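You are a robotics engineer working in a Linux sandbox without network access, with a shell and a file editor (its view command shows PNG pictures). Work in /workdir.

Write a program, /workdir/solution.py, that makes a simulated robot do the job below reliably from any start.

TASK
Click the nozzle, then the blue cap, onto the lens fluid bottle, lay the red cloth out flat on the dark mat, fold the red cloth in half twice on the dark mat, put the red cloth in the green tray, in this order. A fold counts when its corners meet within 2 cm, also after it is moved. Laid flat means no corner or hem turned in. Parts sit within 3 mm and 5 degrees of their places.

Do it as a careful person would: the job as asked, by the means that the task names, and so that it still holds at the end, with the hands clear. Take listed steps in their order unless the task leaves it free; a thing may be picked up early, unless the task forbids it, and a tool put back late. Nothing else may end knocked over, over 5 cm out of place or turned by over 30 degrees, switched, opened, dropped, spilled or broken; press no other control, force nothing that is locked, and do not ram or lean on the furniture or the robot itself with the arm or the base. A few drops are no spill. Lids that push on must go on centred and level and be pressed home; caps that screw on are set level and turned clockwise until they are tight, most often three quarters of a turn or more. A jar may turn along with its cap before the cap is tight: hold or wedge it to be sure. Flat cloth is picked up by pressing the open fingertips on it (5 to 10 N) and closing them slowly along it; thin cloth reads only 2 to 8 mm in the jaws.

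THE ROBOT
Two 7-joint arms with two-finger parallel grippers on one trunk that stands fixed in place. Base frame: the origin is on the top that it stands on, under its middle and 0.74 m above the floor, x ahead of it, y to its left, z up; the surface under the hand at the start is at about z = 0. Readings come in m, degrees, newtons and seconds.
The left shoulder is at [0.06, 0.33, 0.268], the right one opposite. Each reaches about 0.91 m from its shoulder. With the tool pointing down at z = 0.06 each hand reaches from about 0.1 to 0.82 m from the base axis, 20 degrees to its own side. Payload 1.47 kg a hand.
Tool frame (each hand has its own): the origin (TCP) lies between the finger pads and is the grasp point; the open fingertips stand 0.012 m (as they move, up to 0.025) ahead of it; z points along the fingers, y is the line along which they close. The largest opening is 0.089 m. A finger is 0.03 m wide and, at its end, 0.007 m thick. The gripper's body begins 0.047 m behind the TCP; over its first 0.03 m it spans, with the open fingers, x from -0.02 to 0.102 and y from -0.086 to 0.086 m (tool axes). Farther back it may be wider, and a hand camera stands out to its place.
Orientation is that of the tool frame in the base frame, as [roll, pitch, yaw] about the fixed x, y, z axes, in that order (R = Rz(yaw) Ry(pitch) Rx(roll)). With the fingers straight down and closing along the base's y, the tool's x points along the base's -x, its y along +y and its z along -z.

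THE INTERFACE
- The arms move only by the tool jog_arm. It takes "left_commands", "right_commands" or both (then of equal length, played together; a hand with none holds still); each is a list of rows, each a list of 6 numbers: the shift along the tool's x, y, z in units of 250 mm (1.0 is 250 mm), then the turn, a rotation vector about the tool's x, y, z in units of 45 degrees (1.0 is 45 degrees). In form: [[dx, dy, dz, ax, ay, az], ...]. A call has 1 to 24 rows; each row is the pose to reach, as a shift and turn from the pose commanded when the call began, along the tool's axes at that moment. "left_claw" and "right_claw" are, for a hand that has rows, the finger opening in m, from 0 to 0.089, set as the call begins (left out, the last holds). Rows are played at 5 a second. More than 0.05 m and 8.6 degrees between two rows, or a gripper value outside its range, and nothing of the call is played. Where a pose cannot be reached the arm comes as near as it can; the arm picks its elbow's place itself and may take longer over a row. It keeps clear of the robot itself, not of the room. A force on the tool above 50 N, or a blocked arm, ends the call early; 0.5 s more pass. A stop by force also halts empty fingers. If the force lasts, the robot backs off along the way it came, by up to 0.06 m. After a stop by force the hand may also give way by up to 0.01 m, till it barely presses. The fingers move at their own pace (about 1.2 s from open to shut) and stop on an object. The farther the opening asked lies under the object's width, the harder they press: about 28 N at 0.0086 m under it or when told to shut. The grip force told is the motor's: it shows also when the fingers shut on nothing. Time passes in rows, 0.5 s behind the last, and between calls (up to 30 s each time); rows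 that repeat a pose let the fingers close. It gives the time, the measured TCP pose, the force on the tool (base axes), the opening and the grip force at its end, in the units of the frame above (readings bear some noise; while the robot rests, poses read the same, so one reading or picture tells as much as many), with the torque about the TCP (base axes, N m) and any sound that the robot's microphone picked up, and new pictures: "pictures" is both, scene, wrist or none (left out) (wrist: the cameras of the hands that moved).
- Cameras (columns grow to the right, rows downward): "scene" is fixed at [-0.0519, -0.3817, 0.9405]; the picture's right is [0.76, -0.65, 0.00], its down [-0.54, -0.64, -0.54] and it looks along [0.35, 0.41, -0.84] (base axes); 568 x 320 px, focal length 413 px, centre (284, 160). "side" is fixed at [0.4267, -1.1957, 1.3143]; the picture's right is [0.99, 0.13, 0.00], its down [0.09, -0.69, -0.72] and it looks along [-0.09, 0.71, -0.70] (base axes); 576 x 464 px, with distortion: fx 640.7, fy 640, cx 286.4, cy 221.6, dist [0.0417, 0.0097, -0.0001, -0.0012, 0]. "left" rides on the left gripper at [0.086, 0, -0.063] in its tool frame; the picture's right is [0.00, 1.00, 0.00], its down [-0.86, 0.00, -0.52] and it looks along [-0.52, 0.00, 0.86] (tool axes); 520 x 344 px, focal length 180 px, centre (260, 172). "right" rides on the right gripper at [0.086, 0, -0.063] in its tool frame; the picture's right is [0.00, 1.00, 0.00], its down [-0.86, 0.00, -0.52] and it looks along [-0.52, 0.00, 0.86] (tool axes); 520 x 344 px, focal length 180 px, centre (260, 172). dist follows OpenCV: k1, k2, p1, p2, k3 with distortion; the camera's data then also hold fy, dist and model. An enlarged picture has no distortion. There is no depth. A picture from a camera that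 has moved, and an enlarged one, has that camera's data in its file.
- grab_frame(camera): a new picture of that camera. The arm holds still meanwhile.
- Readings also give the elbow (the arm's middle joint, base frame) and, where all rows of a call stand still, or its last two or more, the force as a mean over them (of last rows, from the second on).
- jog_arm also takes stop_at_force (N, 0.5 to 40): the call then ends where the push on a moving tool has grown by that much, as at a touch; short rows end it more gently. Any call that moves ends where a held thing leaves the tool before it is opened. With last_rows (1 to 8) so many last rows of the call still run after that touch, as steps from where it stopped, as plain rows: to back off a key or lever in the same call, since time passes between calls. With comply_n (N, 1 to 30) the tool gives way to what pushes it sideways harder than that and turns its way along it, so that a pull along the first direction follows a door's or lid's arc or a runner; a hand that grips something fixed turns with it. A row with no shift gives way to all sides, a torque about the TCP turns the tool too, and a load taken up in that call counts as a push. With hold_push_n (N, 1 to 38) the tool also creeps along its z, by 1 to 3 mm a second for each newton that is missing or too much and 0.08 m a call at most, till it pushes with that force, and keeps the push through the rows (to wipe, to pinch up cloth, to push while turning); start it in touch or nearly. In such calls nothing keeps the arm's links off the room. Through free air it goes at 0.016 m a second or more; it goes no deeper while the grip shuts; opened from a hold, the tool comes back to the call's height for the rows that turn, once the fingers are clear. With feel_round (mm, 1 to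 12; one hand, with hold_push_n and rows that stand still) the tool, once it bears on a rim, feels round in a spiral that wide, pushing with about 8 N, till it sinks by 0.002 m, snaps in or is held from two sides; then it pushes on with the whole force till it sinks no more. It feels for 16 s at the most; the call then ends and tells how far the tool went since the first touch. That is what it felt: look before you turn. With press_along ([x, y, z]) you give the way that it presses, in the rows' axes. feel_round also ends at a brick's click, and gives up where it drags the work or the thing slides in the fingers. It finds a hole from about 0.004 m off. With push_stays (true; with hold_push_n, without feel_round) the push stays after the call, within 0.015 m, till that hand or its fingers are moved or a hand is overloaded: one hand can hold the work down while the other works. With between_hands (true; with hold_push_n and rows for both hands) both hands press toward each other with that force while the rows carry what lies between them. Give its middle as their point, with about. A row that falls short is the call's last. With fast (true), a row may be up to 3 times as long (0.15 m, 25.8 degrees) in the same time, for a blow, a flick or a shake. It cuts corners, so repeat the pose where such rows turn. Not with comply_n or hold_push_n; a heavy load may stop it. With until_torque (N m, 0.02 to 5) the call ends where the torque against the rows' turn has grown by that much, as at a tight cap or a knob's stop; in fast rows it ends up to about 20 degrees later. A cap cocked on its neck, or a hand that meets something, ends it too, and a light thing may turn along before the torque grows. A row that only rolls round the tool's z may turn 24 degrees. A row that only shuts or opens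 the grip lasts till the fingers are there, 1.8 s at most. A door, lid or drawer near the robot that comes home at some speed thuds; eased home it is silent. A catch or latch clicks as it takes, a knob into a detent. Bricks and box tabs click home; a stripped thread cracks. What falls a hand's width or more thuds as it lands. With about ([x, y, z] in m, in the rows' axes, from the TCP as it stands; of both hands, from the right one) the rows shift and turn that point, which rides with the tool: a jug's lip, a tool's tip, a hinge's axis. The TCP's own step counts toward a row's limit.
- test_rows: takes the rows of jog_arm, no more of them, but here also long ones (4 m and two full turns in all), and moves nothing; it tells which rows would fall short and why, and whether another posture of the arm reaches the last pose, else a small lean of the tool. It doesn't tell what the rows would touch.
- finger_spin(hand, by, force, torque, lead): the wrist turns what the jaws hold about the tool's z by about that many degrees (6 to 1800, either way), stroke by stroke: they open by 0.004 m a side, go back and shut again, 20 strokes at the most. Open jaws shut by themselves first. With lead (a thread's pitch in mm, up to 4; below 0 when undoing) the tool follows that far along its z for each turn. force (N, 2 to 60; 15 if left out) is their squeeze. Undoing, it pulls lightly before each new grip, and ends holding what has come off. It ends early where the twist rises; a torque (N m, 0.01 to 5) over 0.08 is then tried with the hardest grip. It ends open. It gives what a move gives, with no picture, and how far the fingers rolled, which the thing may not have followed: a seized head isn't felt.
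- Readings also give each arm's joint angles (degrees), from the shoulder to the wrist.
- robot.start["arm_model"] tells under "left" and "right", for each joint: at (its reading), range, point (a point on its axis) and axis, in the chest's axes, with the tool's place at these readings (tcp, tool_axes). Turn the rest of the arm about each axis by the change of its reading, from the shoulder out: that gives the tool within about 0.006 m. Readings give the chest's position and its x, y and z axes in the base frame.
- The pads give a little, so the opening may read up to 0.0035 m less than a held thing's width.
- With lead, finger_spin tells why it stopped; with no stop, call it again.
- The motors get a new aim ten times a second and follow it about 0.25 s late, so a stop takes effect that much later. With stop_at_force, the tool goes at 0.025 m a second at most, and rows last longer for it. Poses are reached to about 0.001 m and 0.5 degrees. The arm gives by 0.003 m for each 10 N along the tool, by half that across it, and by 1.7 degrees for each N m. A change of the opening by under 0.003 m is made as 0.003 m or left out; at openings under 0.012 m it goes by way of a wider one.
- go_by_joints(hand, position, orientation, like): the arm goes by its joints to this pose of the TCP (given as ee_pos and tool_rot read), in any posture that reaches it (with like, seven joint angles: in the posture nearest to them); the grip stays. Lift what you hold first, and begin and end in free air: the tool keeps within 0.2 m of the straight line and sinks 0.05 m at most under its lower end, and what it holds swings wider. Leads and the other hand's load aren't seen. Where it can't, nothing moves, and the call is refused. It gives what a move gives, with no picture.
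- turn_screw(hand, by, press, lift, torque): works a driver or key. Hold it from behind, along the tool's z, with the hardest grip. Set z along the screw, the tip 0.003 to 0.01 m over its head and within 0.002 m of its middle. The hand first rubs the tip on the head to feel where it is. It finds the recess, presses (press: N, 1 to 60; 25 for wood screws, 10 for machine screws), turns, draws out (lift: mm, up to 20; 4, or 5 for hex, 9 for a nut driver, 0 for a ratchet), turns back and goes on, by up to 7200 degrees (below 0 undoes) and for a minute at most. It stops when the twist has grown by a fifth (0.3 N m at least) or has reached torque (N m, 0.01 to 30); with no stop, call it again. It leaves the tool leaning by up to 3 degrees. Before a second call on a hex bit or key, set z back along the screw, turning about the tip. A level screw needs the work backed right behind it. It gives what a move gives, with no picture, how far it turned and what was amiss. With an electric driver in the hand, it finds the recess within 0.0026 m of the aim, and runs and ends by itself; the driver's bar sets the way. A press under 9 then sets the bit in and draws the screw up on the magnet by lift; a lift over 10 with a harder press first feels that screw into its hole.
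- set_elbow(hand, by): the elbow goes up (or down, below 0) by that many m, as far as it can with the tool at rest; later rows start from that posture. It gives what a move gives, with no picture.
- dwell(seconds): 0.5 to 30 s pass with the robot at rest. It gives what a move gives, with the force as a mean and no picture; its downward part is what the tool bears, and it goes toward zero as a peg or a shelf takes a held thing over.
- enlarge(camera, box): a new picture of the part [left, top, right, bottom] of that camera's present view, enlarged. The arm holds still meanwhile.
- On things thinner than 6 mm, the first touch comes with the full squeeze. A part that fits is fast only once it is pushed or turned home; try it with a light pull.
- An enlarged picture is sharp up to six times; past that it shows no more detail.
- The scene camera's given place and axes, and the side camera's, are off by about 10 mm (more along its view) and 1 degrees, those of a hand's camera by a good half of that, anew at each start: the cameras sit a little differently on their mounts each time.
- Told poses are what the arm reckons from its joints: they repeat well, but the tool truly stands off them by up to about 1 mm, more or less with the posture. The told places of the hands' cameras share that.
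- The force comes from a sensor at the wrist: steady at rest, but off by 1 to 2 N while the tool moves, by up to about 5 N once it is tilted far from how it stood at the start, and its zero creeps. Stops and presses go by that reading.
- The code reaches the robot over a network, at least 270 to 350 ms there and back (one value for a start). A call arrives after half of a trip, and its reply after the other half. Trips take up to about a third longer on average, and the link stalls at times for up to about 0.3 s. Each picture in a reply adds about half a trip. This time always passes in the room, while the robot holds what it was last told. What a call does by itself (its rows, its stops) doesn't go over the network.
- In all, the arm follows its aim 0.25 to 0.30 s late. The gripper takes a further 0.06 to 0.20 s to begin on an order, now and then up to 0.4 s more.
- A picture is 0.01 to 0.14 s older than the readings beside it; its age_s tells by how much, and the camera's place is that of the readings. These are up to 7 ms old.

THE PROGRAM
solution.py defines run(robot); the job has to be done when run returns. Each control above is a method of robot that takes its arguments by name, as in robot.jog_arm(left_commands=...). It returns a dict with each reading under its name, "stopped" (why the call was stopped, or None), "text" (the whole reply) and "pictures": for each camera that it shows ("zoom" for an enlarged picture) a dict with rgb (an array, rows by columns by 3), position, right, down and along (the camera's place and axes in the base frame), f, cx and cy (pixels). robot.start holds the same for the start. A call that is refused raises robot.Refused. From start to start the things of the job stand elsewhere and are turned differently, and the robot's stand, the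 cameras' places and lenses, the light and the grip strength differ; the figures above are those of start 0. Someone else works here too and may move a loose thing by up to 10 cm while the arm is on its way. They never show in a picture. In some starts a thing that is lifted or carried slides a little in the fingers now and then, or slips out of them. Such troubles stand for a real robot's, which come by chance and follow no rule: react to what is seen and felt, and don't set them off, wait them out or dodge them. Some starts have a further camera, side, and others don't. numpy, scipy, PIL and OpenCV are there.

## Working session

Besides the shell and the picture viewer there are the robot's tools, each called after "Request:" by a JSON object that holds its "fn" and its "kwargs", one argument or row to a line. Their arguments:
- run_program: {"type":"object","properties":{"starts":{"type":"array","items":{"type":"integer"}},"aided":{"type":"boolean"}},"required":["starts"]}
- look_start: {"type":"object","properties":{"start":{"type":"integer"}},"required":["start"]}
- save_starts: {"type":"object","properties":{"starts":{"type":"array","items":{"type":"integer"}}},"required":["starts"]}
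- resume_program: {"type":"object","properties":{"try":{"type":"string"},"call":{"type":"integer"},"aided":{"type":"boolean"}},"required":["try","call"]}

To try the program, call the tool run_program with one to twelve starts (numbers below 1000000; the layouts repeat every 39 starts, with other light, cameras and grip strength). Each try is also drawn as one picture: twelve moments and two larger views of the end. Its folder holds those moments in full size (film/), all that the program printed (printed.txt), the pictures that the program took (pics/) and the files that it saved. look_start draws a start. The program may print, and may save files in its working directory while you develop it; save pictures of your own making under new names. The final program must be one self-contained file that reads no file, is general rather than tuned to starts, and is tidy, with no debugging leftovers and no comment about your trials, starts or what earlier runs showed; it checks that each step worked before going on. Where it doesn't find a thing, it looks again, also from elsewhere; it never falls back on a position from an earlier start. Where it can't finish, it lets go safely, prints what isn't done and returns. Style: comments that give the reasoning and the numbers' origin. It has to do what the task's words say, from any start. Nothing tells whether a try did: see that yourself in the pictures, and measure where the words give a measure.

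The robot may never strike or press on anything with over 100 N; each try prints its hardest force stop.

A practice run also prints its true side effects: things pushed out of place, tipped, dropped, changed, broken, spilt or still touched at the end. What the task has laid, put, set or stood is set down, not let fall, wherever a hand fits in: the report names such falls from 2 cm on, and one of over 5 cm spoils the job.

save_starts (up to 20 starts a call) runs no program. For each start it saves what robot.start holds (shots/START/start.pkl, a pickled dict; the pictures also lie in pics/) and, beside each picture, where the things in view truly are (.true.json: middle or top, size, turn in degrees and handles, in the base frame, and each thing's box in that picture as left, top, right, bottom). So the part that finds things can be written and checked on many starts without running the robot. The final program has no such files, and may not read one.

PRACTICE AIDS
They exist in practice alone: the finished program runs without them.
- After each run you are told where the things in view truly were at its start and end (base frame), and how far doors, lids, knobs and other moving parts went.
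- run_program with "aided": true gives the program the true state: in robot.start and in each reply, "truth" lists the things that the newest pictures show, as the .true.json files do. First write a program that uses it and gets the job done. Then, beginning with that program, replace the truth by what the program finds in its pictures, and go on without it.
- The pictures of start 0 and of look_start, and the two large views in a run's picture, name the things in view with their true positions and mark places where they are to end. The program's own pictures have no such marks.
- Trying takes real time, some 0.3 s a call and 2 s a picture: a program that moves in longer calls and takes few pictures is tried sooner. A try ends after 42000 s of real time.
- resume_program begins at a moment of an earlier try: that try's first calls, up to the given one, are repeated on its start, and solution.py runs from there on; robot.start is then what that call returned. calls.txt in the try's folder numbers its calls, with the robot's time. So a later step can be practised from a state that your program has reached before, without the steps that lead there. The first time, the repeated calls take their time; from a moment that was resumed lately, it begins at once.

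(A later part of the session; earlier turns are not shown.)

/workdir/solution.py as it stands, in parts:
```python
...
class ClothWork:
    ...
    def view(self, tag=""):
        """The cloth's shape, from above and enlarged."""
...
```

```bash
cd /workdir && cat dev/cloth.py dev/clothsee.py
```

```text
# The cloth bends in lengths of about 15 mm. Fingers set this far apart raise a sharp ridge even when
# they stand 7 mm off; from 50 mm a piece may wedge flat across the jaws, and at 34 mm none rises.
RIDGE = 0.043


def midpoint(poses):
    return (poses["left"].xy + poses["right"].xy) / 2


def bearing(poses):
    """Azimuth of the line from the right hand to the left."""
    return azimuth(poses["left"].xy - poses["right"].xy)


def width(poses):
    return dist(poses["left"].xy, poses["right"].xy)


def carried(poses, middle, z, turn=0.0, wider=0.0):
    """Two hands moved as one body: turned about their middle, which goes to a new place."""
    spin = np.array([heading(turn), left_of(heading(turn))]).T
    offsets = {hand: spin @ (pose.xy - midpoint(poses)) for hand, pose in poses.items()}
    return {hand: Pose(middle + offsets[hand] + unit(offsets[hand]) * wider / 2, z, pose.yaw + turn, spin @ pose.lean)
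            for hand, pose in poses.items()}


def tipped(pose, lean, height):
    """The hand leant further about its fingertips, which go to this height."""
    leant = pose.but(lean=pose.lean + lean)
    p = np.array([*(pose.p + FINGERTIP * pose.R[:, 2])[:2], height]) - FINGERTIP * leant.R[:, 2]
    return leant.but(xy=p, z=p[2])


def upright(poses):
    return {hand: pose.but(lean=(0, 0)) for hand, pose in poses.items()}


def eased(poses):
    """The poses, leant as far as the arms need to reach them and to keep clear of each other."""
    poses = {hand: within_reach(hand, pose) for hand, pose in poses.items()}
    if len(poses) < 2:
        return poses
    # It is the wrist of the arm that is stretched out the more that can keep back.
    hand = "right" if arm_radius("right", poses["right"].xy) > arm_radius("left", poses["left"].xy) - 0.15 else "left"
    pose, other = poses[hand], body(OTHER[hand], poses[OTHER[hand]])
    way = heading(arm_azimuth(hand, pose.xy) + (25 if hand == "right" else -10))
    for lean in range(0, 25, 3):
        leant = tipped(pose, way * lean, pose.z + FINGERTIP * pose.R[2, 2])
        if gap(other, body(hand, leant)) > (0.008 if hand == "right" else 0.025):
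            break
    return {**poses, hand: leant}


def above(poses):
    """Where hands come to their grips and leave them: high over them, and close hands 6 cm farther apart."""
    if len(poses) == 2:
        return eased(carried(poses, midpoint(poses), CLEAR, wider=np.clip(0.27 - width(poses), 0, 0.06)))
    return {hand: within_reach(hand, pose.but(z=CLEAR)) for hand, pose in poses.items()}


def by_hand(steps):
    """A list of steps, each with a pose for every hand at work, as a list of poses for each hand."""
    steps = [eased(step) for step in steps]
    return {hand: [step[hand] for step in steps] for hand in steps[0]}


def strain(poses):
    """A small cost for leaning and for wrists far from the middle of their range, in m of room."""
    return sum(np.linalg.norm(pose.lean) / 5000 + abs(pose.yaw - arm_azimuth(hand, pose.xy)) / 100000
               for hand, pose in poses.items())


class ClothWork:
    """What all work on the cloth needs: seeing it, pinching it and letting it go."""

    def __init__(self, bench):
        self.bench, self.room = bench, bench.room
        self.trail = []

    def view(self, tag=""):
        """The cloth's shape, from above and enlarged."""
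        bench, mat = self.bench, self.room.mat
        around = self.room.things["cloth"]
        for turn in (20, -25, 70, 0):
            hand = "right" if around[1] < mat.middle[1] - 0.24 else "left"
            yaw = arm_azimuth(hand, around) + (turn if hand == "left" else -turn)
            picture = bench.look(hand, around, 0.42, yaw)
            shape = find_cloth(picture, mat, around, 0.4, 0.002)
            if shape is None:
                around = mat.middle if hand == "right" else mat.middle - (0.1, 0.45)
                continue
            around = self.room.things["cloth"] = shape.middle
            if shape.whole:
                break
        if shape is None:
            raise Failed("the red cloth is nowhere in sight")
        picture = bench.close_up(hand, picture, at_height(shape.line, 0.002))
        shape = find_cloth(picture, mat, shape.middle, 0.26) or shape
        label(self, shape, picture, hand, tag)  #DEV
        return shape

    def hover(self, poses):
        """Bring the hands over their grips, first the one with the freer way; a hand with none waits aside."""
        bench, over = self.bench, above(poses)

        def room(hand):
            return gap(body(hand, over[hand]), body(OTHER[hand], bench.aim[OTHER[hand]]))

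        for hand in HANDS:
            if hand not in poses or (len(poses) == 2 and max(map(room, HANDS)) < 0.08):
                bench.park(hand)
        if not all(bench.go(hand, over[hand]) for hand in sorted(over, key=room, reverse=True)):
            raise Setback("a hand could not get over the cloth")

    def set_on(self, poses, opening, thickness=0.012):
        """Set the fingertips, opened so far, on the cloth."""
        low = {hand: pose.but(z=0.05) for hand, pose in poses.items()}
        self.bench.move(low, claw=opening, rest=1)
        if self.shortfall(low) > 0.008:
            self.withdraw(poses)
            raise Setback("a hand could not get down to the cloth")
        for hand, pose in poses.items():
            self.bench.touch(hand, pose, thickness)
        self.trail = [{hand: self.bench.aim[hand].but(z=0.05) for hand in HANDS}]

    def shortfall(self, poses):
        return max(dist(self.bench.aim[hand].p, pose.p) for hand, pose in poses.items())

    def carry(self, steps, **options):
        """Take the held cloth through these steps. If the arms can't, it goes back the way it came and is let go."""
        self.bench.move(by_hand(steps), **options)
        off = [self.shortfall(eased(step)) for step in steps]
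        if off[-1] < 0.012:
            self.trail += steps
            return
        back = [{hand: step[hand] for hand in steps[0]} for step in self.trail + steps[:int(np.argmin(off))]][::-1]
        self.bench.move(by_hand(back), speed=0.12)
        self.unpinch(list(steps[0]))
        raise Setback("the arms could not go all the way with the cloth")

    def nip(self, poses, opening, push, rows):
        """Set the open fingertips on the cloth, press for so many rows, and shut them; returns the hands that hold it."""
        self.set_on(poses, opening)
        if rows:
            self.bench.stay(poses, rows, hold_push_n=push)
        self.bench.stay(poses, 2, hold_push_n=push, claw=0.0055)
        return self.shut(poses)

    def pinch(self, poses):
        """Pinch up the top layer of cloth under each hand; returns the hands that hold it.

        Shut before the push has built up, the fingers take only the top layer. A hand that gets
        nothing tries once more: wider, firmer and a little farther in.
        """
        held = self.nip(poses, 0.045, 6, 0)
        empty = {hand: pose.but(xy=pose.xy + 0.007 * unit(self.room.things["cloth"] - pose.xy))
                 for hand, pose in poses.items() if hand not in held}
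        if empty:
            self.nip(empty, 0.06, 9, 2)
        return self.holding(poses)

    def draw_in(self, poses, push, steps=3, start=RIDGE, stop=0.0055):
        """Close the fingers in steps along the cloth, under a push that has built up before."""
        for opening in np.linspace(start, stop, steps + 1)[1:]:
            self.bench.move({hand: pose.but(z=self.bench.aim[hand].z) for hand, pose in poses.items()},
                            rest=1, hold_push_n=push, claw=opening)

    def shut(self, hands):
        self.bench.stay(hands, claw=0.0)
        self.bench.shift(hands, up=0.02, speed=0.1, rest=1)
        LOG("PINCH", [(h, self.bench.opening(h), self.bench.reading[h + "_grasp_force"]) for h in hands])  #DEV
        return self.holding(hands)

    def holding(self, hands):
        # One layer of cloth reads about 1 mm in the jaws.
        return [hand for hand in hands if self.bench.opening(hand) > 0.0006]

    def unpinch(self, hands, way=(0.0, 0.0), over=0.004, opening=0.055):
        """Open under a light push, the rear finger standing still: that draws the ridge out flat again."""
        bench, goals = self.bench, {}
        bench.move({hand: bench.aim[hand].but(z=FINGERTIP + over) for hand in hands}, speed=0.1)
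        bench.stay(hands, 2, hold_push_n=5)
        for hand in hands:
            pose = bench.aim[hand]
            jaws = heading(pose.yaw + 90)
            goals[hand] = pose.but(xy=pose.xy + jaws * 0.45 * opening * np.clip(1.6 * jaws @ way, -1, 1))
        bench.move(goals, speed=0.03, rest=2, claw=opening, hold_push_n=5)
        self.withdraw(hands)

    def withdraw(self, hands):
        self.bench.shift(hands, up=0.04, speed=0.1)
        self.bench.move(above({hand: self.bench.aim[hand] for hand in hands}), claw=OPEN)

    def grip_room(self, poses):
        """The least room that the hands have at these grips and on their way down to them."""
        room = self.room.margin(poses)
        return min(room, self.room.margin(above(poses)) + 0.005) if room > -0.01 else room

    def path_room(self, steps):
        """The least room that the hands, and the cloth that hangs between them, have along a path."""
        room = []
        for step in steps:
            line = np.linspace(step["left"].xy, step["right"].xy, 12)
            near = np.linalg.norm(line - self.room.things["bottle"], axis=1).min()
            room += [self.room.margin(eased(step)), near - 0.05 if step["left"].z < 0.35 else 1]
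        return min(room)

SIDE = 0.29     # the cloth is a square of this side
DIAGONAL = SIDE * np.sqrt(2)


class Tip:
    """A point where the cloth's outline turns outward sharply."""

    def __init__(self, shape, index):
        line, count = shape.line, len(shape.line)
        self.index = index
        fits = []
        for way in (1, -1):
            arm = line[(index + way * np.arange(3, 15)) % count]
            middle = arm.mean(axis=0)
            axis = np.linalg.svd(arm - middle)[2][0]
            fits.append((middle, axis * np.sign(axis @ (arm[-1] - arm[0]))))
        (p, a), (q, b) = fits
        self.arms = (a, b)
        self.angle = float(np.degrees(np.arccos(np.clip(a @ b, -1, 1))))
        self.inward = unit(a + b + 0.01 * left_of(a - b))
        self.xy = line[index]
        apex = p + a * np.linalg.lstsq(np.c_[a, -b], q - p, rcond=None)[0][0]
        if dist(apex, self.xy) < 0.005:
            self.xy = apex
        # The odds of a true corner lying flat fall with the sheen and with the angle's distance from
        # a right one (a logistic fit on tips whose kind was known).
        odds = np.exp(-2.7 - min(abs(self.angle - 88), 40) / 19) / (self.sheen(shape) + 0.005)
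        self.chance = odds / (1 + odds)

    def sheen(self, shape):
        """How pale the rim is near the tip: a fold shines where it turns down, a hem doesn't."""
        near = (self.index + np.arange(-14, 15)) % len(shape.line)
        inward = np.array([unit(left_of(shape.line[(k + 2) % len(shape.line)] - shape.line[k - 2])) for k in near])
        # Cuts across the outline, from 4 mm outside to 10 mm inside.
        rgb = shape.plan.sample(shape.line[near, None] + np.linspace(-0.004, 0.01, 15)[:, None] * inward[:, None]) + 1
        pale = rgb[..., 1:].mean(axis=-1)
        rim = pale[:, 3:10].max(axis=1) - np.maximum(pale[:, 0], pale[:, -3:].mean(axis=1))
        body = (pale / rgb[..., 0])[:, 7:]
        return np.maximum(rim, 0).mean() / np.median(rgb[:, -4:, 0]) + np.clip(body - np.percentile(body, 20), 0, 1).mean()


class Shape:
    """The cloth as one picture shows it from above."""

    def __init__(self, plan, mask):
        self.plan, self.mask = plan, mask
        self.area = mask.sum() * plan.step ** 2
        self.middle = plan.place(np.argwhere(mask).mean(axis=0)[::-1])
        raw = ndimage.gaussian_filter1d(plan.place(outline(mask)), 1.2, axis=0, mode="wrap")
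        if cv2.contourArea(raw.astype(np.float32), oriented=True) < 0:
            raw = raw[::-1]
        raw = np.vstack([raw, raw[:1]])
        run = np.r_[0, np.cumsum(np.linalg.norm(np.diff(raw, axis=0), axis=1))]
        # The outline runs counterclockwise with a point every 2 mm.
        self.line = np.stack([np.interp(np.arange(0, run[-1], 0.002), run, raw[:, k]) for k in (0, 1)], axis=1)
        ahead, behind = np.roll(self.line, -7, axis=0) - self.line, self.line - np.roll(self.line, 7, axis=0)
        turn = np.degrees(np.arctan2(behind[:, 0] * ahead[:, 1] - behind[:, 1] * ahead[:, 0],
                                     np.sum(behind * ahead, axis=1)))
        peaks = (turn > 35) & (turn == ndimage.maximum_filter1d(turn, 15, mode="wrap"))
        self.tips = [Tip(self, index) for index in np.flatnonzero(peaks)]
        self.whole = not (cv2.dilate(mask.astype(np.uint8), disc(4)) & ~plan.seen).any()
        self.corners = self.fit_corners()
        self.sides = np.linalg.norm(np.roll(self.corners, -1, axis=0) - self.corners, axis=1)
        self.missing = np.array([-self.depth(corner) for corner in self.corners])
        outermost = self.line[np.argmax(self.line @ (self.corners - self.middle).T, axis=0)]
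        self.diagonals = np.linalg.norm(outermost[:2] - outermost[2:], axis=1)
        self.hems = np.linalg.norm(np.roll(outermost, -1, axis=0) - outermost, axis=1)
        self.box = np.sort(Rectangle.around(self.line).size)

    def fit_corners(self):
        """Counterclockwise corners of the four straight lines that follow the outline best."""
        box = Rectangle.around(self.line).corners()
        corners = box
        for _ in range(2):
            along = np.roll(corners, -1, axis=0) - corners
            length = np.maximum(np.linalg.norm(along, axis=1), 1e-6)
            offset = self.line[:, None] - corners
            share = np.sum(offset * along, axis=2) / length ** 2
            away = np.abs(offset[..., 0] * along[:, 1] - offset[..., 1] * along[:, 0]) / length
            fits = []
            for side in range(4):
                points = self.line[(away.argmin(axis=1) == side) & (np.abs(share[:, side] - 0.5) < 0.4)]
                if len(points) < 10:
                    return box
                fits.append(cv2.fitLine((points * 1000).astype(np.float32), cv2.DIST_HUBER, 1.0, 0.01, 0.01)[:, 0])
            corners = np.array([(a[2:] + a[:2] * np.linalg.lstsq(np.c_[a[:2], -b[:2]], b[2:] - a[2:], rcond=None)[0][0])
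                                for a, b in zip(np.roll(fits, 1, axis=0), fits)], float) / 1000
            if np.abs(corners - box).max() > 0.05:
                return box
        return corners

    def is_doubled(self):
        """Whether this is, roughly, the cloth folded once."""
        return 0.11 < self.box[0] < 0.19 and 0.25 < self.box[1] < 0.33 and self.area > 0.8 * self.box.prod()

    def is_strip(self):
        """Whether the cloth is folded once, neatly. Corners 2 cm apart make the strip 1 cm wider or longer."""
        return 0.143 < self.box[0] < 0.1545 and 0.29 < self.box[1] < 0.3065

    def is_packet(self):
        """Whether the cloth is folded twice, neatly. A layer that is 2 cm off sticks out or leaves a corner bare."""
        return 0.1465 < self.box[0] and self.box[1] < 0.157 and self.missing.max() < 0.0085

    def follow(self, tip, way):
        """Indices of the outline's points from a tip on, counterclockwise (way 1) or clockwise (-1)."""
        return (tip.index + way * np.arange(150)) % len(self.line)

    def straight_run(self, tip, way):
        """How far from a tip the outline stays within 8 mm of a straight line."""
        points = self.line[self.follow(tip, way)] - tip.xy
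        bent = (k for k in range(10, 150) if np.abs(points[:k] @ left_of(unit(points[k]))).max() > 0.008)
        return float(np.linalg.norm(points[next(bent, -1)]))

    def lane(self, side, share):
        """The ends of a line right across the cloth, from the opposite side to a place along this one."""
        a, b, c, d = np.roll(self.corners, -side, axis=0)
        return d + (c - d) * share, a + (b - a) * share

    def span(self, start, end):
        """How far from `start` toward `end` the cloth begins and ends, in a band 4 mm wide."""
        way, offsets = unit(end - start), self.line - start
        runs = (offsets @ way)[np.abs(offsets @ left_of(way)) < 0.002]
        return (runs.min(), runs.max()) if len(runs) else (0.0, 0.0)

    def roughness(self, start, end):
        """How much the cloth's shading varies along a line; ridges and loose hems raise it."""
        light = np.log(self.plan.sample(np.linspace(start, end, 30)[None])[0, :, 0] + 5)
        return float(np.abs(np.diff(ndimage.gaussian_filter1d(light, 1))).sum())

    def depth(self, xy):
        """How far inside the outline a point lies (below 0: outside)."""
        return cv2.pointPolygonTest((self.line * 1000).astype(np.float32), tuple(np.asarray(xy) * 1000.0), True) / 1000


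def find_cloth(picture, mat, around, reach, step=0.001, z=0.002):
    """The largest red patch near a place, or None. Other clothes lie left of the mat and don't count."""
    plan = Plan(picture, np.asarray(around) - reach, np.asarray(around) + reach, step, z)
    rgb = cv2.GaussianBlur(plan.rgb, (0, 0), 0.7)
    red = redness(rgb) * plan.seen
    patches = blobs(cv2.morphologyEx((red > 0.2).astype(np.uint8), cv2.MORPH_OPEN, disc(2)))
    core = next((patch for patch in itertools.islice(patches, 3)
                 if np.all(plan.place(np.argwhere(patch).mean(axis=0)[::-1]) < mat.middle + 0.28)), None)
    if core is None or core.sum() * step ** 2 < 0.004:
        return None
    mask = red > 0.5 * np.median(red[core])
    # Where the cloth slopes away from the camera it shines pale pink, while the table is yellowish.
    r, g, b = np.moveaxis(rgb, -1, 0)
    pink = (r - g - np.abs(g - b) > 0.06 * r) & (g > 1.2 * np.median(g[core])) & plan.seen
    mask |= pink & (ndimage.distance_transform_edt(~mask) * step < 0.008)
    mask = cv2.morphologyEx(mask.astype(np.uint8), cv2.MORPH_CLOSE, disc(2))
    return Shape(plan, ndimage.binary_fill_holes(next(m for m in blobs(mask) if (m & core).any())))
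```

```bash
cd /workdir && cat dev/aid3.py; grep -n "#DEV" dev/bench.py dev/assemble.py dev/things.py dev/vision.py dev/space.py dev/motion.py | cut -c1-220
```

```text
NAMES={'bottle':'lens fluid bottle','nozzle':'white dropper nozzle','blue cap':'blue dropper cap'}
def tr(b,name):
    t=b.robot.truth.get(name); return t and (t['centre'],t['yaw'],t['tilt'])
SEEN=[]; DROPS={}
def saw(w,part,tag,close,sight):
    b=w.bench; t=b.robot.truth.get(NAMES[part.name]); n=len(SEEN); foot,share,axis=sight.foot,sight.share,sight.axis
    c=foot+axis*(0.037 if part.name=='bottle' else part.height/2)
    e=(c-t['centre'])*1000 if t else np.zeros(3); R=b.measured('right').R
    LOG('SAW',n,part.name,tag,'z%.2f'%close.position[2],'share %.2f %.2f'%(share,sight.score),'err',e.round(1),'axis',round(np.degrees(np.arccos(axis[2]))),round(azimuth(axis)),'true',t and t['tilt'])
    SEEN.append(dict(part=part.name,tag=tag,pic=close.data,mount=b.mounts['right'],truth=t,foot=foot,axis=axis,pose=(b.measured('right').p,R)))
    im=np.ascontiguousarray(close.rgb[:,:,::-1])
    for p in part.silhouette(close,foot,axis)[0][::3]: cv2.circle(im,tuple(np.rint(p).astype(int).tolist()),1,(0,0,255),-1)
    cv2.imwrite(f'a_{n:03d}{tag}{share:.2f}.jpg',im)
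def check(w,tag):
    b=w.bench; T=b.robot.truth
    if not T: LOG('CHECK',tag,'snaps',b.snaps); return
    b.note(b.robot.grab_frame(camera='right'))
    B=np.array(T[NAMES['bottle']]['centre'])*(1,1,0)
    LOG('CHECK',tag,'snaps',b.snaps,'B',B[:2],T[NAMES['bottle']]['tilt'],*[(((T[NAMES[n]]['centre']-B)*1000).round().tolist(),T[NAMES[n]]['tilt']) for n in ('nozzle','blue cap') if NAMES[n] in T])
def drop(w,part):
    """test only: let the part fall on the way"""
    if not DROPS.get(part.name): return
    DROPS[part.name]-=1; b=w.bench; rs=np.random.RandomState(variant(b.robot)+DROPS[part.name]+len(part.name)); a=b.aim['right']
    B=b.room.things['bottle']; xy=B+unit(np.array([.27,.03])-B)*.1
    b.move({'right':within_reach('right',a.but(xy=xy,z=.14,lean=heading(a.yaw)*rs.uniform(25,50)))}); b.stay(['right'],claw=.045); LOG('DROPPED')
def peek(w,tag,hand='right'):
    if ORDER[1]!=2: return
    b=w.bench; pic=b.picture(hand); pose=b.measured(hand)
    box=pose.p+np.array(list(itertools.product((0.015,),(-0.055,0.055),(-0.012,0.075))))@pose.R.T
    z=b.close_up(hand,pic,box,0); PEEK[0]+=1; cv2.imwrite(f'p_{PEEK[0]:03d}_{tag}.jpg',z.rgb[:,:,::-1])
    DATA.append(dict(tag='peek_'+tag,n=PEEK[0],pic=z.data,mount=b.mounts[hand],truth=b.robot.truth['red cloth'],pose=(pose.p,pose.R)))
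PEEK=[0]
dev/bench.py:108:                LOG("CALIB", error, mat.middle, mat.size, mounts)  #DEV
dev/bench.py:125:                LOG("TRAY", tray.middle, tray.yaw, tray.size, tr(self, "green tray"))  #DEV
dev/assemble.py:41:        saw(self, part, "find", close, sight)  #DEV
dev/assemble.py:108:        LOG("PLAN %.3f" % room, grip.p, round(grip.yaw), grip.lean, seat.p, round(seat.yaw))  #DEV
dev/assemble.py:185:        LOG("STAND", round(tilt), room, grip.p, round(grip.yaw), lean, turn, spare, down.p, round(down.yaw))  #DEV
dev/assemble.py:194:        check(self, "stood")  #DEV
dev/assemble.py:205:        saw(self, part, "held", close, sight)  #DEV
dev/assemble.py:255:        drop(self, part)  #DEV
dev/assemble.py:259:            check(self, "bears %.4f" % over)  #DEV
dev/assemble.py:263:                check(self, "pushed")  #DEV
dev/assemble.py:288:        check(self, "top %.4f" % over)  #DEV
dev/assemble.py:294:            check(self, "pressed %.4f" % over)  #DEV
dev/assemble.py:307:            LOG("TAKEOFF", bench.force(hand)[2] - unloaded)  #DEV
dev/things.py:81:        LOG("OPEN", np.array(shares))  #DEV
dev/motion.py:213:        LOG("TEST", reply["text"][:230])  #DEV
```

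```bash
cd /workdir && cat > tools/names.py <<'E'
import symtable,sys,builtins,ast,re
src=open(sys.argv[1]).read(); top=symtable.symtable(src,'s','exec')
defined={s.get_name() for s in top.get_symbols() if s.is_assigned() or s.is_imported() or s.is_namespace()}|set(dir(builtins))
def walk(t):
    for s in t.get_symbols():
        if s.is_referenced() and s.is_global() and s.get_name() not in defined: print('UNDEFINED',s.get_name(),'in',t.get_name())
    for c in t.get_children(): walk(c)
walk(top)
tree=ast.parse(src)
attrs={n.attr for n in ast.walk(tree) if isinstance(n,ast.Attribute) and isinstance(n.ctx,ast.Store)}|{n.name for n in ast.walk(tree) if isinstance(n,(ast.FunctionDef,ast.ClassDef))}|{t.id for c in ast.walk(tree) if isinstance(c,ast.ClassDef) for n in c.body if isinstance(n,ast.Assign) for x in n.targets for t in ast.walk(x) if isinstance(t,ast.Name)}
for n in ast.walk(tree):
    if isinstance(n,ast.Attribute) and isinstance(n.value,ast.Name) and n.value.id in('self','bench','shape','room','folder','flattener') and n.attr not in attrs: print('ATTR?',n.value.id,n.attr,n.lineno)
if len(sys.argv)>2:
    for name in sorted(attrs|(defined-set(dir(builtins)))):
        if len(re.findall(r'\b'+name+r'\b',src))<2: print('UNUSED',name)
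E
cat > build.sh <<'E'
#!/bin/sh
# ./build.sh rNN  -> dev build;  ./build.sh clean -> final build
cd /workdir; f=""; for p in motion vision space clothsee things bench assemble cloth flatten fold main; do f="$f dev/$p.py"; done
if [ "$1" = clean ]; then cat $f | grep -v '#DEV' | sed -e 's/view(tag=[^)]*)/view()/' -e 's/def view(self, tag="")/def view(self)/' > solution.py; python3 tools/names.py solution.py all
else for p in devtools aid3 hooks "$@"; do f="$f dev/$p.py"; done; cat $f > solution.py; python3 tools/names.py solution.py; fi
python3 -m py_compile solution.py
E
./build.sh r22; tail -5 solution.py
```

```text
    z=b.close_up(hand,pic,box,0); PEEK[0]+=1; cv2.imwrite(f'p_{PEEK[0]:03d}_{tag}.jpg',z.rgb[:,:,::-1])
    DATA.append(dict(tag='peek_'+tag,n=PEEK[0],pic=z.data,mount=b.mounts[hand],truth=b.robot.truth['red cloth'],pose=(pose.p,pose.R)))
SEEDS={}; ASSEMBLE=False; AGAIN_UNTIL=0; UNTIL=1e9
BARE=((0,0,0.0035),(0.013,0.013,0.004),(0.04,0.013,0.004),(0.04,0.021,0.005))
AGAIN_UNTIL=800; UNTIL=960
```

Request:
{"fn": "run_program", "kwargs": {
  "starts": [1,10,18,2,4,6,9,26,3,7,19,15],
  "aided": true
}}

```text
start 1: the program ran to its end; ended at 1018 s after 496 calls; force stops 0; side effects: none; picture: runs/051_start1/film.png
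truly, at the start (base frame, m): lens fluid bottle middle [0.261, -0.082, 0.037], turned -107.0 degrees; white dropper nozzle middle [0.107, 0.08, 0.014], turned 165.0 degrees; blue dropper cap middle [0.266, -0.152, 0.01], turned 27.0 degrees; red cloth middle [0.202, -0.256, 0.014], its own corners [[0.13, -0.196, 0.002], [0.093, -0.235, 0.001], [0.185, -0.386, 0.001], [0.312, -0.322, 0.001]], 29% lying open; dark mat top [0.355, 0.23, 0.0], turned 90.0 degrees; cloth tray top [0.499, -0.165, 0.004], turned -78.0 degrees; green tray middle [0.499, -0.165, 0.011], turned -78.0 degrees; pegged wooden platter middle [0.255, -0.57, 0.019], turned -90.0 degrees
truly, at the end (base frame, m): lens fluid bottle middle [0.261, -0.082, 0.037], turned -107.0 degrees; white dropper nozzle middle [0.107, 0.08, 0.014], turned 165.0 degrees; blue dropper cap middle [0.266, -0.152, 0.01], turned 27.0 degrees; red cloth middle [0.488, 0.166, 0.009], its own corners [[0.414, 0.065, 0.002], [0.399, 0.097, 0.003], [0.419, 0.231, 0.003], [0.424, 0.218, 0.013]], 30% lying open; dark mat top [0.355, 0.23, 0.0], turned 90.0 degrees; cloth tray top [0.499, -0.165, 0.004], turned -78.0 degrees; folded green t-shirt middle [0.255, 0.601, 0.03], turned -89.0 degrees; folded orange t-shirt middle [0.261, 0.607, 0.01], turned -91.0 degrees; green tray middle [0.499, -0.165, 0.011], turned -78.0 degrees; small yellow t-shirt middle [0.538, 0.62, 0.035], its own corners (two of the hem, then the upper outer ends) [[0.441, 0.599, 0.002], [0.531, 0.585, 0.001], [0.61, 0.549, 0.001], [0.504, 0.718, 0.001]], the middle of its top edge [0.636, 0.659, 0.008], 23% lying open; pegged wooden platter middle [0.255, -0.57, 0.019], turned -90.0 degrees
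Stopped: time. Not done: lay the cloth out flat; fold the cloth twice; put the cloth in the tray.
| flat8 <A> S5 P96! | flat7 <B> S17 B26 P98! t1018

start 10: the program ran to its end; ended at 972 s after 472 calls; force stops 0; side effects: none; picture: runs/051_start10/film.png
truly, at the start (base frame, m): lens fluid bottle middle [0.244, -0.098, 0.037], turned -67.0 degrees; white dropper nozzle middle [0.056, -0.167, 0.014], turned -65.0 degrees; blue dropper cap middle [0.172, -0.03, 0.01], turned 47.0 degrees; red cloth middle [0.238, -0.243, 0.017], its own corners [[0.153, -0.178, 0.005], [0.189, -0.248, 0.001], [0.229, -0.37, 0.001], [0.372, -0.255, 0.001]], 31% lying open; dark mat top [0.355, 0.23, 0.0], turned 90.0 degrees; cloth tray top [0.526, -0.136, 0.004], turned -94.0 degrees; pegged wooden platter middle [0.255, -0.57, 0.019], turned -90.0 degrees; iron carousel foot middle [0.265, -0.825, 0.042], turned -90.0 degrees; red spindle knob middle [0.07, -0.665, 0.01], turned 90.0 degrees; grey lens cup middle [0.07, -0.755, 0.011], turned 90.0 degrees; brass collar middle [0.07, -0.585, 0.004], turned 90.0 degrees; green tray middle [0.526, -0.136, 0.011], turned -94.0 degrees; nylon glide ring middle [0.07, -0.495, 0.006], turned 90.0 degrees; yellow-taped lens middle [0.265, -0.99, 0.024], turned -70.0 degrees; blue-taped lens middle [0.165, -0.99, 0.029], turned -80.0 degrees
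truly, at the end (base frame, m): lens fluid bottle middle [0.244, -0.098, 0.037], turned -67.0 degrees; white dropper nozzle middle [0.056, -0.167, 0.014], turned -65.0 degrees; blue dropper cap middle [0.172, -0.03, 0.01], turned 47.0 degrees; red cloth middle [0.335, 0.173, 0.003], its own corners [[0.279, 0.038, 0.003], [0.474, 0.046, 0.019], [0.47, 0.312, 0.001], [0.236, 0.315, 0.002]], 82% lying open; dark mat top [0.355, 0.23, 0.0], turned 90.0 degrees; cloth tray top [0.526, -0.136, 0.004], turned -94.0 degrees; folded green t-shirt middle [0.255, 0.601, 0.03], turned -89.0 degrees; folded orange t-shirt middle [0.261, 0.606, 0.01], turned -91.0 degrees; small yellow t-shirt middle [0.539, 0.62, 0.035], its own corners (two of the hem, then the upper outer ends) [[0.441, 0.598, 0.002], [0.531, 0.584, 0.001], [0.61, 0.549, 0.001], [0.504, 0.718, 0.001]], the middle of its top edge [0.636, 0.659, 0.008], 23% lying open; green tray middle [0.526, -0.136, 0.011], turned -94.0 degrees; pegged wooden platter middle [0.255, -0.57, 0.019], turned -90.0 degrees
Stopped: time. Not done: lay the cloth out flat; fold the cloth twice; put the cloth in the tray.
| flat4 <B> S7 B16 P100! t972

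start 18: the program ran to its end; ended at 984 s after 483 calls; force stops 0; side effects: none; picture: runs/051_start18/film.png
truly, at the start (base frame, m): lens fluid bottle middle [0.341, -0.112, 0.037], turned -85.0 degrees; white dropper nozzle middle [0.18, -0.125, 0.014], turned 11.0 degrees; blue dropper cap middle [0.226, -0.144, 0.01], turned 95.0 degrees; red cloth middle [0.303, -0.299, 0.016], its own corners [[0.217, -0.235, 0.01], [0.269, -0.281, 0.001], [0.283, -0.427, 0.001], [0.428, -0.292, 0.001]], 31% lying open; dark mat top [0.405, 0.18, 0.0], turned 90.0 degrees; cloth tray top [0.546, -0.173, 0.004], turned -80.0 degrees; green tray middle [0.546, -0.173, 0.011], turned -80.0 degrees; pegged wooden platter middle [0.305, -0.62, 0.019], turned -90.0 degrees; nylon glide ring middle [0.12, -0.545, 0.006], turned 90.0 degrees
truly, at the end (base frame, m): lens fluid bottle middle [0.341, -0.112, 0.037], turned -85.0 degrees; white dropper nozzle middle [0.18, -0.125, 0.014], turned 11.0 degrees; blue dropper cap middle [0.226, -0.144, 0.01], turned 95.0 degrees; red cloth middle [0.446, 0.128, 0.003], its own corners [[0.36, -0.05, 0.001], [0.292, 0.226, 0.001], [0.557, 0.301, 0.001], [0.444, 0.049, 0.001]], 76% lying open; dark mat top [0.405, 0.18, 0.0], turned 90.0 degrees; cloth tray top [0.546, -0.173, 0.004], turned -80.0 degrees; folded green t-shirt middle [0.305, 0.551, 0.03], turned -89.0 degrees; folded orange t-shirt middle [0.311, 0.556, 0.01], turned -91.0 degrees; green tray middle [0.546, -0.173, 0.011], turned -80.0 degrees; small yellow t-shirt middle [0.589, 0.57, 0.035], its own corners (two of the hem, then the upper outer ends) [[0.491, 0.548, 0.002], [0.581, 0.534, 0.001], [0.66, 0.499, 0.001], [0.554, 0.668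, 0.001]], the middle of its top edge [0.686, 0.609, 0.008], 23% lying open
Stopped: time. Not done: lay the cloth out flat; fold the cloth twice; put the cloth in the tray.
| flat5 <D> S4 B6 P22! | flat10 <A> S16! t983

start 2: the program ran to its end; ended at 969 s after 461 calls; force stops 0; side effects: none; picture: runs/051_start2/film.png
truly, at the start (base frame, m): lens fluid bottle middle [0.338, -0.168, 0.037], turned -85.0 degrees; white dropper nozzle middle [0.229, -0.148, 0.014], turned 170.0 degrees; blue dropper cap middle [0.201, -0.196, 0.01], turned -138.0 degrees; red cloth middle [0.278, -0.351, 0.017], its own corners [[0.198, -0.278, 0.005], [0.236, -0.343, 0.001], [0.272, -0.481, 0.001], [0.382, -0.324, 0.003]], 29% lying open; dark mat top [0.405, 0.13, 0.0], turned 90.0 degrees; cloth tray top [0.564, -0.263, 0.004], turned -82.0 degrees; green tray middle [0.564, -0.263, 0.011], turned -82.0 degrees; pegged wooden platter middle [0.305, -0.67, 0.019], turned -90.0 degrees; window handle middle [0.779, -0.594, 0.537], turned to 0.0 degrees (shut 0.0, open 90.0)
truly, at the end (base frame, m): lens fluid bottle middle [0.338, -0.168, 0.037], turned -85.0 degrees; white dropper nozzle middle [0.229, -0.148, 0.014], turned 170.0 degrees; blue dropper cap middle [0.201, -0.196, 0.01], turned -138.0 degrees; red cloth middle [0.479, 0.021, 0.009], its own corners [[0.538, 0.198, 0.001], [0.377, 0.03, 0.011], [0.383, -0.008, 0.001], [0.505, 0.064, 0.015]], 39% lying open; dark mat top [0.405, 0.13, 0.0], turned 90.0 degrees; cloth tray top [0.564, -0.263, 0.004], turned -82.0 degrees; folded green t-shirt middle [0.305, 0.501, 0.03], turned -89.0 degrees; folded orange t-shirt middle [0.311, 0.506, 0.01], turned -91.0 degrees; green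 tray middle [0.564, -0.263, 0.011], turned -82.0 degrees; small yellow t-shirt middle [0.589, 0.52, 0.035], its own corners (two of the hem, then the upper outer ends) [[0.491, 0.498, 0.002], [0.581, 0.484, 0.001], [0.66, 0.449, 0.001], [0.554, 0.618, 0.001]], the middle of its top edge [0.686, 0.559, 0.008], 23% lying open
truly, parts that move: window handle turns from 0 (shut) to 90 (open) degrees: 0 at the start, 0 to 0 on the way, 0 at the end
Stopped: time. Not done: lay the cloth out flat; fold the cloth twice; put the cloth in the tray.
| flat5 <D> S7 B24 P93! t969

start 4: the program ran to its end; ended at 980 s after 481 calls; force stops 0; side effects: none; picture: runs/051_start4/film.png
truly, at the start (base frame, m): lens fluid bottle middle [0.334, -0.086, 0.037], turned -135.0 degrees; white dropper nozzle middle [0.213, -0.155, 0.014], turned 49.0 degrees; blue dropper cap middle [0.15, -0.017, 0.01], turned 162.0 degrees; red cloth middle [0.255, -0.299, 0.017], its own corners [[0.171, -0.231, 0.006], [0.192, -0.301, 0.001], [0.268, -0.43, 0.001], [0.379, -0.32, 0.003]], 28% lying open; dark mat top [0.405, 0.18, 0.0], turned 90.0 degrees; cloth tray top [0.546, -0.214, 0.004], turned -85.0 degrees; green tray middle [0.546, -0.214, 0.011], turned -85.0 degrees; pegged wooden platter middle [0.305, -0.62, 0.019], turned -90.0 degrees; nylon glide ring middle [0.12, -0.545, 0.006], turned 90.0 degrees
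truly, at the end (base frame, m): lens fluid bottle middle [0.334, -0.086, 0.037], turned -135.0 degrees; white dropper nozzle middle [0.213, -0.155, 0.014], turned 49.0 degrees; blue dropper cap middle [0.15, -0.017, 0.01], turned 162.0 degrees; red cloth middle [0.434, 0.162, 0.002], its own corners [[0.285, 0.018, 0.002], [0.573, 0.016, 0.002], [0.576, 0.302, 0.008], [0.298, 0.313, 0.001]], 93% lying open; dark mat top [0.405, 0.18, 0.0], turned 90.0 degrees; cloth tray top [0.546, -0.214, 0.004], turned -85.0 degrees; folded green t-shirt middle [0.305, 0.551, 0.03], turned -89.0 degrees; folded orange t-shirt middle [0.311, 0.556, 0.01], turned -91.0 degrees; green tray middle [0.546, -0.214, 0.011], turned -85.0 degrees; small yellow t-shirt middle [0.589, 0.57, 0.035], its own corners (two of the hem, then the upper outer ends) [[0.491, 0.548, 0.002], [0.581, 0.534, 0.001], [0.66, 0.499, 0.001], [0.554, 0.668, 0.001]], the middle of its top edge [0.686, 0.609, 0.008], 23% lying open
Stopped: time. Not done: lay the cloth out flat; fold the cloth twice; put the cloth in the tray.
t980

start 6: the program ran to its end; ended at 1005 s after 504 calls; force stops 0; side effects: none; picture: runs/051_start6/film.png
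truly, at the start (base frame, m): lens fluid bottle middle [0.087, -0.083, 0.037], turned -135.0 degrees; white dropper nozzle middle [0.427, -0.238, 0.014], turned -159.0 degrees; blue dropper cap middle [0.332, -0.188, 0.01], turned -167.0 degrees; red cloth middle [0.278, -0.404, 0.015], its own corners [[0.204, -0.356, 0.004], [0.234, -0.415, 0.001], [0.267, -0.542, 0.002], [0.395, -0.456, 0.001]], 29% lying open; dark mat top [0.405, 0.08, 0.0], turned 90.0 degrees; cloth tray top [0.594, -0.203, 0.004], turned -88.0 degrees; green tray middle [0.594, -0.203, 0.011], turned -88.0 degrees
truly, at the end (base frame, m): lens fluid bottle middle [0.087, -0.083, 0.037], turned -135.0 degrees; white dropper nozzle middle [0.427, -0.238, 0.014], turned -159.0 degrees; blue dropper cap middle [0.332, -0.188, 0.01], turned -167.0 degrees; red cloth middle [0.388, 0.086, 0.006], its own corners [[0.457, -0.037, 0.03], [0.528, 0.212, 0.014], [0.247, 0.22, 0.002], [0.277, -0.052, 0.011]], 80% lying open; dark mat top [0.405, 0.08, 0.0], turned 90.0 degrees; cloth tray top [0.594, -0.203, 0.004], turned -88.0 degrees; folded green t-shirt middle [0.305, 0.451, 0.03], turned -89.0 degrees; folded orange t-shirt middle [0.311, 0.457, 0.01], turned -91.0 degrees; green tray middle [0.594, -0.203, 0.011], turned -88.0 degrees; small yellow t-shirt middle [0.588, 0.47, 0.035], its own corners (two of the hem, then the upper outer ends) [[0.491, 0.449, 0.002], [0.581, 0.435, 0.001], [0.66, 0.4, 0.001], [0.554, 0.568, 0.001]], the middle of its top edge [0.686, 0.509, 0.008], 23% lying open
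Stopped: time. Not done: lay the cloth out flat; fold the cloth twice; put the cloth in the tray.
| flat6 <B> S23 B17 P30! t1005

start 9: the program ran to its end; ended at 969 s after 474 calls; force stops 0; side effects: none; picture: runs/051_start9/film.png
truly, at the start (base frame, m): lens fluid bottle middle [0.299, -0.079, 0.037], turned 71.0 degrees; white dropper nozzle middle [0.197, -0.188, 0.014], turned -138.0 degrees; blue dropper cap middle [0.156, -0.074, 0.01], turned 0.0 degrees; red cloth middle [0.264, -0.3, 0.014], its own corners [[0.196, -0.225, 0.005], [0.151, -0.284, 0.02], [0.261, -0.441, 0.001], [0.383, -0.36, 0.001]], 32% lying open; dark mat top [0.405, 0.18, 0.0], turned 90.0 degrees; cloth tray top [0.584, -0.097, 0.004], turned -70.0 degrees; green tray middle [0.584, -0.097, 0.011], turned -70.0 degrees; pegged wooden platter middle [0.305, -0.62, 0.019], turned -90.0 degrees; window handle middle [0.779, -0.544, 0.537], turned to 0.0 degrees (shut 0.0, open 90.0)
truly, at the end (base frame, m): lens fluid bottle middle [0.299, -0.079, 0.037], turned 71.0 degrees; white dropper nozzle middle [0.197, -0.188, 0.014], turned -138.0 degrees; blue dropper cap middle [0.156, -0.074, 0.01], turned 0.0 degrees; red cloth middle [0.48, 0.263, 0.002], its own corners [[0.613, 0.131, 0.002], [0.619, 0.41, 0.001], [0.339, 0.398, 0.001], [0.357, 0.107, 0.001]], 89% lying open; dark mat top [0.405, 0.18, 0.0], turned 90.0 degrees; cloth tray top [0.584, -0.097, 0.004], turned -70.0 degrees; folded green t-shirt middle [0.305, 0.551, 0.03], turned -89.0 degrees; folded orange t-shirt middle [0.311, 0.556, 0.01], turned -91.0 degrees; small yellow t-shirt middle [0.589, 0.57, 0.035], its own corners (two of the hem, then the upper outer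 ends) [[0.491, 0.548, 0.002], [0.581, 0.534, 0.001], [0.66, 0.499, 0.001], [0.554, 0.668, 0.001]], the middle of its top edge [0.686, 0.609, 0.008], 23% lying open; green tray middle [0.584, -0.097, 0.011], turned -70.0 degrees
truly, parts that move: window handle turns from 0 (shut) to 90 (open) degrees: 0 at the start, 0 to 0 on the way, 0 at the end
Stopped: time. Not done: lay the cloth out flat; fold the cloth twice; put the cloth in the tray.
t969

start 26: the program ran to its end; ended at 1038 s after 503 calls; force stops 0; side effects: none; picture: runs/051_start26/film.png
truly, at the start (base frame, m): lens fluid bottle middle [0.131, -0.023, 0.037], turned 113.0 degrees; white dropper nozzle middle [0.32, -0.08, 0.014], turned 135.0 degrees; blue dropper cap middle [0.187, -0.176, 0.01], turned 23.0 degrees; red cloth middle [0.303, -0.299, 0.016], its own corners [[0.217, -0.235, 0.01], [0.269, -0.281, 0.001], [0.283, -0.427, 0.001], [0.428, -0.292, 0.001]], 31% lying open; dark mat top [0.405, 0.18, 0.0], turned 90.0 degrees; cloth tray top [0.537, -0.179, 0.004], turned -77.0 degrees; pegged wooden platter middle [0.305, -0.62, 0.019], turned -90.0 degrees; green tray middle [0.537, -0.179, 0.011], turned -77.0 degrees
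truly, at the end (base frame, m): lens fluid bottle middle [0.131, -0.023, 0.037], turned 113.0 degrees; white dropper nozzle middle [0.32, -0.08, 0.014], turned 135.0 degrees; blue dropper cap middle [0.187, -0.176, 0.01], turned 23.0 degrees; red cloth middle [0.535, -0.157, 0.009], its own corners [[0.438, -0.112, 0.01], [0.453, -0.156, 0.009], [0.47, -0.096, 0.008], [0.442, -0.108, 0.009]], 27% lying open; dark mat top [0.405, 0.18, 0.0], turned 90.0 degrees; cloth tray top [0.537, -0.179, 0.004], turned -77.0 degrees; folded green t-shirt middle [0.305, 0.551, 0.03], turned -89.0 degrees; folded orange t-shirt middle [0.311, 0.557, 0.01], turned -91.0 degrees; green tray middle [0.537, -0.179, 0.011], turned -77.0 degrees; small yellow t-shirt middle [0.588, 0.57, 0.035], its own corners (two of the hem, then the upper outer ends) [[0.491, 0.549, 0.002], [0.581, 0.535, 0.001], [0.66, 0.5, 0.001], [0.554, 0.668, 0.001]], the middle of its top edge [0.686, 0.609, 0.008], 23% lying open
Stopped: time. Not done: lay the cloth out flat; fold the cloth twice; put the cloth in the tray.
| flat8 <C> S24 B24 P16 | flat8 <D> S11 B80 P46 T62! t1038

start 3: the program ran to its end; ended at 1015 s after 518 calls; force stops 0; side effects: none; picture: runs/051_start3/film.png
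truly, at the start (base frame, m): lens fluid bottle middle [0.364, -0.093, 0.037], turned 169.0 degrees; white dropper nozzle middle [0.146, -0.059, 0.014], turned 163.0 degrees; blue dropper cap middle [0.216, -0.139, 0.01], turned -54.0 degrees; red cloth middle [0.258, -0.297, 0.015], its own corners [[0.187, -0.221, 0.002], [0.149, -0.289, 0.017], [0.249, -0.437, 0.001], [0.346, -0.272, 0.001]], 31% lying open; dark mat top [0.405, 0.18, 0.0], turned 90.0 degrees; cloth tray top [0.601, -0.198, 0.004], turned -91.0 degrees; green tray middle [0.601, -0.198, 0.011], turned -91.0 degrees; pegged wooden platter middle [0.305, -0.62, 0.019], turned -90.0 degrees
truly, at the end (base frame, m): lens fluid bottle middle [0.364, -0.093, 0.037], turned 169.0 degrees; white dropper nozzle middle [0.146, -0.059, 0.014], turned 163.0 degrees; blue dropper cap middle [0.216, -0.139, 0.01], turned -54.0 degrees; red cloth middle [0.345, 0.142, 0.008], its own corners [[0.343, 0.244, 0.003], [0.434, 0.14, 0.001], [0.312, 0.017, 0.003], [0.252, 0.069, 0.017]], 49% lying open; dark mat top [0.405, 0.18, 0.0], turned 90.0 degrees; cloth tray top [0.601, -0.198, 0.004], turned -91.0 degrees; folded green t-shirt middle [0.305, 0.551, 0.03], turned -89.0 degrees; folded orange t-shirt middle [0.311, 0.557, 0.01], turned -91.0 degrees; green tray middle [0.601, -0.198, 0.011], turned -91.0 degrees; small yellow t-shirt middle [0.588, 0.57, 0.035], its own corners (two of the hem, then the upper outer ends) [[0.491, 0.549, 0.002], [0.581, 0.535, 0.001], [0.66, 0.5, 0.001], [0.554, 0.668, 0.001]], the middle of its top edge [0.686, 0.609, 0.008], 23% lying open
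Stopped: time. Not done: lay the cloth out flat; fold the cloth twice; put the cloth in the tray.
| flat21 <B> S19 B21 P56! t1015

start 7: the program ran to its end; ended at 1005 s after 487 calls; force stops 0; side effects: none; picture: runs/051_start7/film.png
truly, at the start (base frame, m): lens fluid bottle middle [0.282, -0.086, 0.037], turned -90.0 degrees; white dropper nozzle middle [0.219, -0.109, 0.014], turned 65.0 degrees; blue dropper cap middle [0.157, -0.174, 0.01], turned -83.0 degrees; red cloth middle [0.253, -0.299, 0.016], its own corners [[0.167, -0.235, 0.01], [0.219, -0.281, 0.001], [0.233, -0.427, 0.001], [0.378, -0.292, 0.001]], 31% lying open; dark mat top [0.355, 0.18, 0.0], turned 90.0 degrees; cloth tray top [0.527, -0.219, 0.004], turned -115.0 degrees; pegged wooden platter middle [0.255, -0.62, 0.019], turned -90.0 degrees; green tray middle [0.527, -0.219, 0.011], turned -115.0 degrees
truly, at the end (base frame, m): lens fluid bottle middle [0.282, -0.086, 0.037], turned -90.0 degrees; white dropper nozzle middle [0.219, -0.109, 0.014], turned 65.0 degrees; blue dropper cap middle [0.157, -0.174, 0.01], turned -83.0 degrees; red cloth middle [0.501, 0.053, 0.01], its own corners [[0.41, -0.031, 0.004], [0.451, 0.028, 0.002], [0.49, 0.19, 0.002], [0.476, 0.043, 0.003]], 28% lying open; dark mat top [0.355, 0.18, 0.0], turned 90.0 degrees; cloth tray top [0.527, -0.219, 0.004], turned -115.0 degrees; folded green t-shirt middle [0.255, 0.551, 0.03], turned -89.0 degrees; folded orange t-shirt middle [0.261, 0.557, 0.01], turned -91.0 degrees; green tray middle [0.527, -0.219, 0.011], turned -115.0 degrees; small yellow t-shirt middle [0.538, 0.57, 0.035], its own corners (two of the hem, then the upper outer ends) [[0.441, 0.549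, 0.002], [0.531, 0.535, 0.001], [0.61, 0.499, 0.001], [0.504, 0.668, 0.001]], the middle of its top edge [0.636, 0.609, 0.008], 23% lying open
Stopped: time. Not done: lay the cloth out flat; fold the cloth twice; put the cloth in the tray.
| flat5 <C> S4 B2 P168! t1005

start 19: the program ran to its end; ended at 1024 s after 512 calls; force stops 0; side effects: none; picture: runs/051_start19/film.png
truly, at the start (base frame, m): lens fluid bottle middle [0.21, -0.084, 0.037], turned 160.0 degrees; white dropper nozzle middle [0.317, -0.089, 0.014], turned 106.0 degrees; blue dropper cap middle [0.065, -0.077, 0.01], turned 168.0 degrees; red cloth middle [0.282, -0.295, 0.016], its own corners [[0.199, -0.232, 0.001], [0.243, -0.3, 0.003], [0.268, -0.424, 0.001], [0.416, -0.324, 0.001]], 31% lying open; dark mat top [0.405, 0.18, 0.0], turned 90.0 degrees; cloth tray top [0.569, -0.175, 0.004], turned -67.0 degrees; pegged wooden platter middle [0.305, -0.62, 0.019], turned -90.0 degrees; window handle middle [0.779, -0.543, 0.537], turned to 0.0 degrees (shut 0.0, open 90.0); green tray middle [0.569, -0.175, 0.011], turned -67.0 degrees
truly, at the end (base frame, m): lens fluid bottle middle [0.21, -0.084, 0.037], turned 160.0 degrees; white dropper nozzle middle [0.317, -0.089, 0.014], turned 106.0 degrees; blue dropper cap middle [0.065, -0.077, 0.01], turned 168.0 degrees; red cloth middle [0.58, -0.164, 0.007], its own corners [[0.503, -0.102, 0.011], [0.503, -0.104, 0.005], [0.508, -0.109, 0.025], [0.507, -0.104, 0.02]], 26% lying open; dark mat top [0.405, 0.18, 0.0], turned 90.0 degrees; cloth tray top [0.569, -0.175, 0.004], turned -67.0 degrees; folded green t-shirt middle [0.305, 0.551, 0.03], turned -89.0 degrees; folded orange t-shirt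 middle [0.311, 0.557, 0.01], turned -91.0 degrees; green tray middle [0.569, -0.175, 0.011], turned -67.0 degrees; small yellow t-shirt middle [0.588, 0.57, 0.035], its own corners (two of the hem, then the upper outer ends) [[0.491, 0.549, 0.002], [0.581, 0.535, 0.001], [0.66, 0.5, 0.001], [0.554, 0.668, 0.001]], the middle of its top edge [0.686, 0.609, 0.008], 23% lying open
truly, parts that move: window handle turns from 0 (shut) to 90 (open) degrees: 0 at the start, 0 to 0 on the way, 0 at the end
| flat4 <D> S3 B7 P51! | flat13 <A> S8 P22 T21 t1023

start 15: the program ran to its end; ended at 874 s after 432 calls; force stops 0; side effects: none; picture: runs/051_start15/film.png
truly, at the start (base frame, m): lens fluid bottle middle [0.134, -0.22, 0.037], turned 87.0 degrees; white dropper nozzle middle [0.225, -0.201, 0.014], turned -90.0 degrees; blue dropper cap middle [0.09, -0.108, 0.01], turned 108.0 degrees; red cloth middle [0.253, -0.349, 0.016], its own corners [[0.167, -0.285, 0.01], [0.219, -0.331, 0.001], [0.233, -0.477, 0.001], [0.378, -0.342, 0.001]], 31% lying open; dark mat top [0.355, 0.13, 0.0], turned 90.0 degrees; cloth tray top [0.478, -0.17, 0.004], turned -106.0 degrees; green tray middle [0.478, -0.17, 0.011], turned -106.0 degrees; pegged wooden platter middle [0.255, -0.67, 0.019], turned -90.0 degrees
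truly, at the end (base frame, m): lens fluid bottle middle [0.134, -0.22, 0.037], turned 87.0 degrees; white dropper nozzle middle [0.225, -0.201, 0.014], turned -90.0 degrees; blue dropper cap middle [0.09, -0.108, 0.01], turned 108.0 degrees; red cloth middle [0.477, -0.161, 0.007], its own corners [[0.381, -0.136, 0.007], [0.385, -0.136, 0.007], [0.38, -0.139, 0.006], [0.38, -0.146, 0.005]], 27% lying open; dark mat top [0.355, 0.13, 0.0], turned 90.0 degrees; cloth tray top [0.478, -0.17, 0.004], turned -106.0 degrees; folded green t-shirt middle [0.255, 0.501, 0.03], turned -89.0 degrees; folded orange t-shirt middle [0.261, 0.507, 0.01], turned -91.0 degrees; green tray middle [0.478, -0.17, 0.011], turned -106.0 degrees; small yellow t-shirt middle [0.538, 0.52, 0.035], its own corners (two of the hem, then the upper outer ends) [[0.441, 0.499, 0.002], [0.531, 0.485, 0.001], [0.61, 0.449, 0.001], [0.504, 0.618, 0.001]], the middle of its top edge [0.636, 0.559, 0.008], 23% lying open
| flat7 <D> S4 B5 P24! | flat7 <A> S8 P16 T11 t874
```

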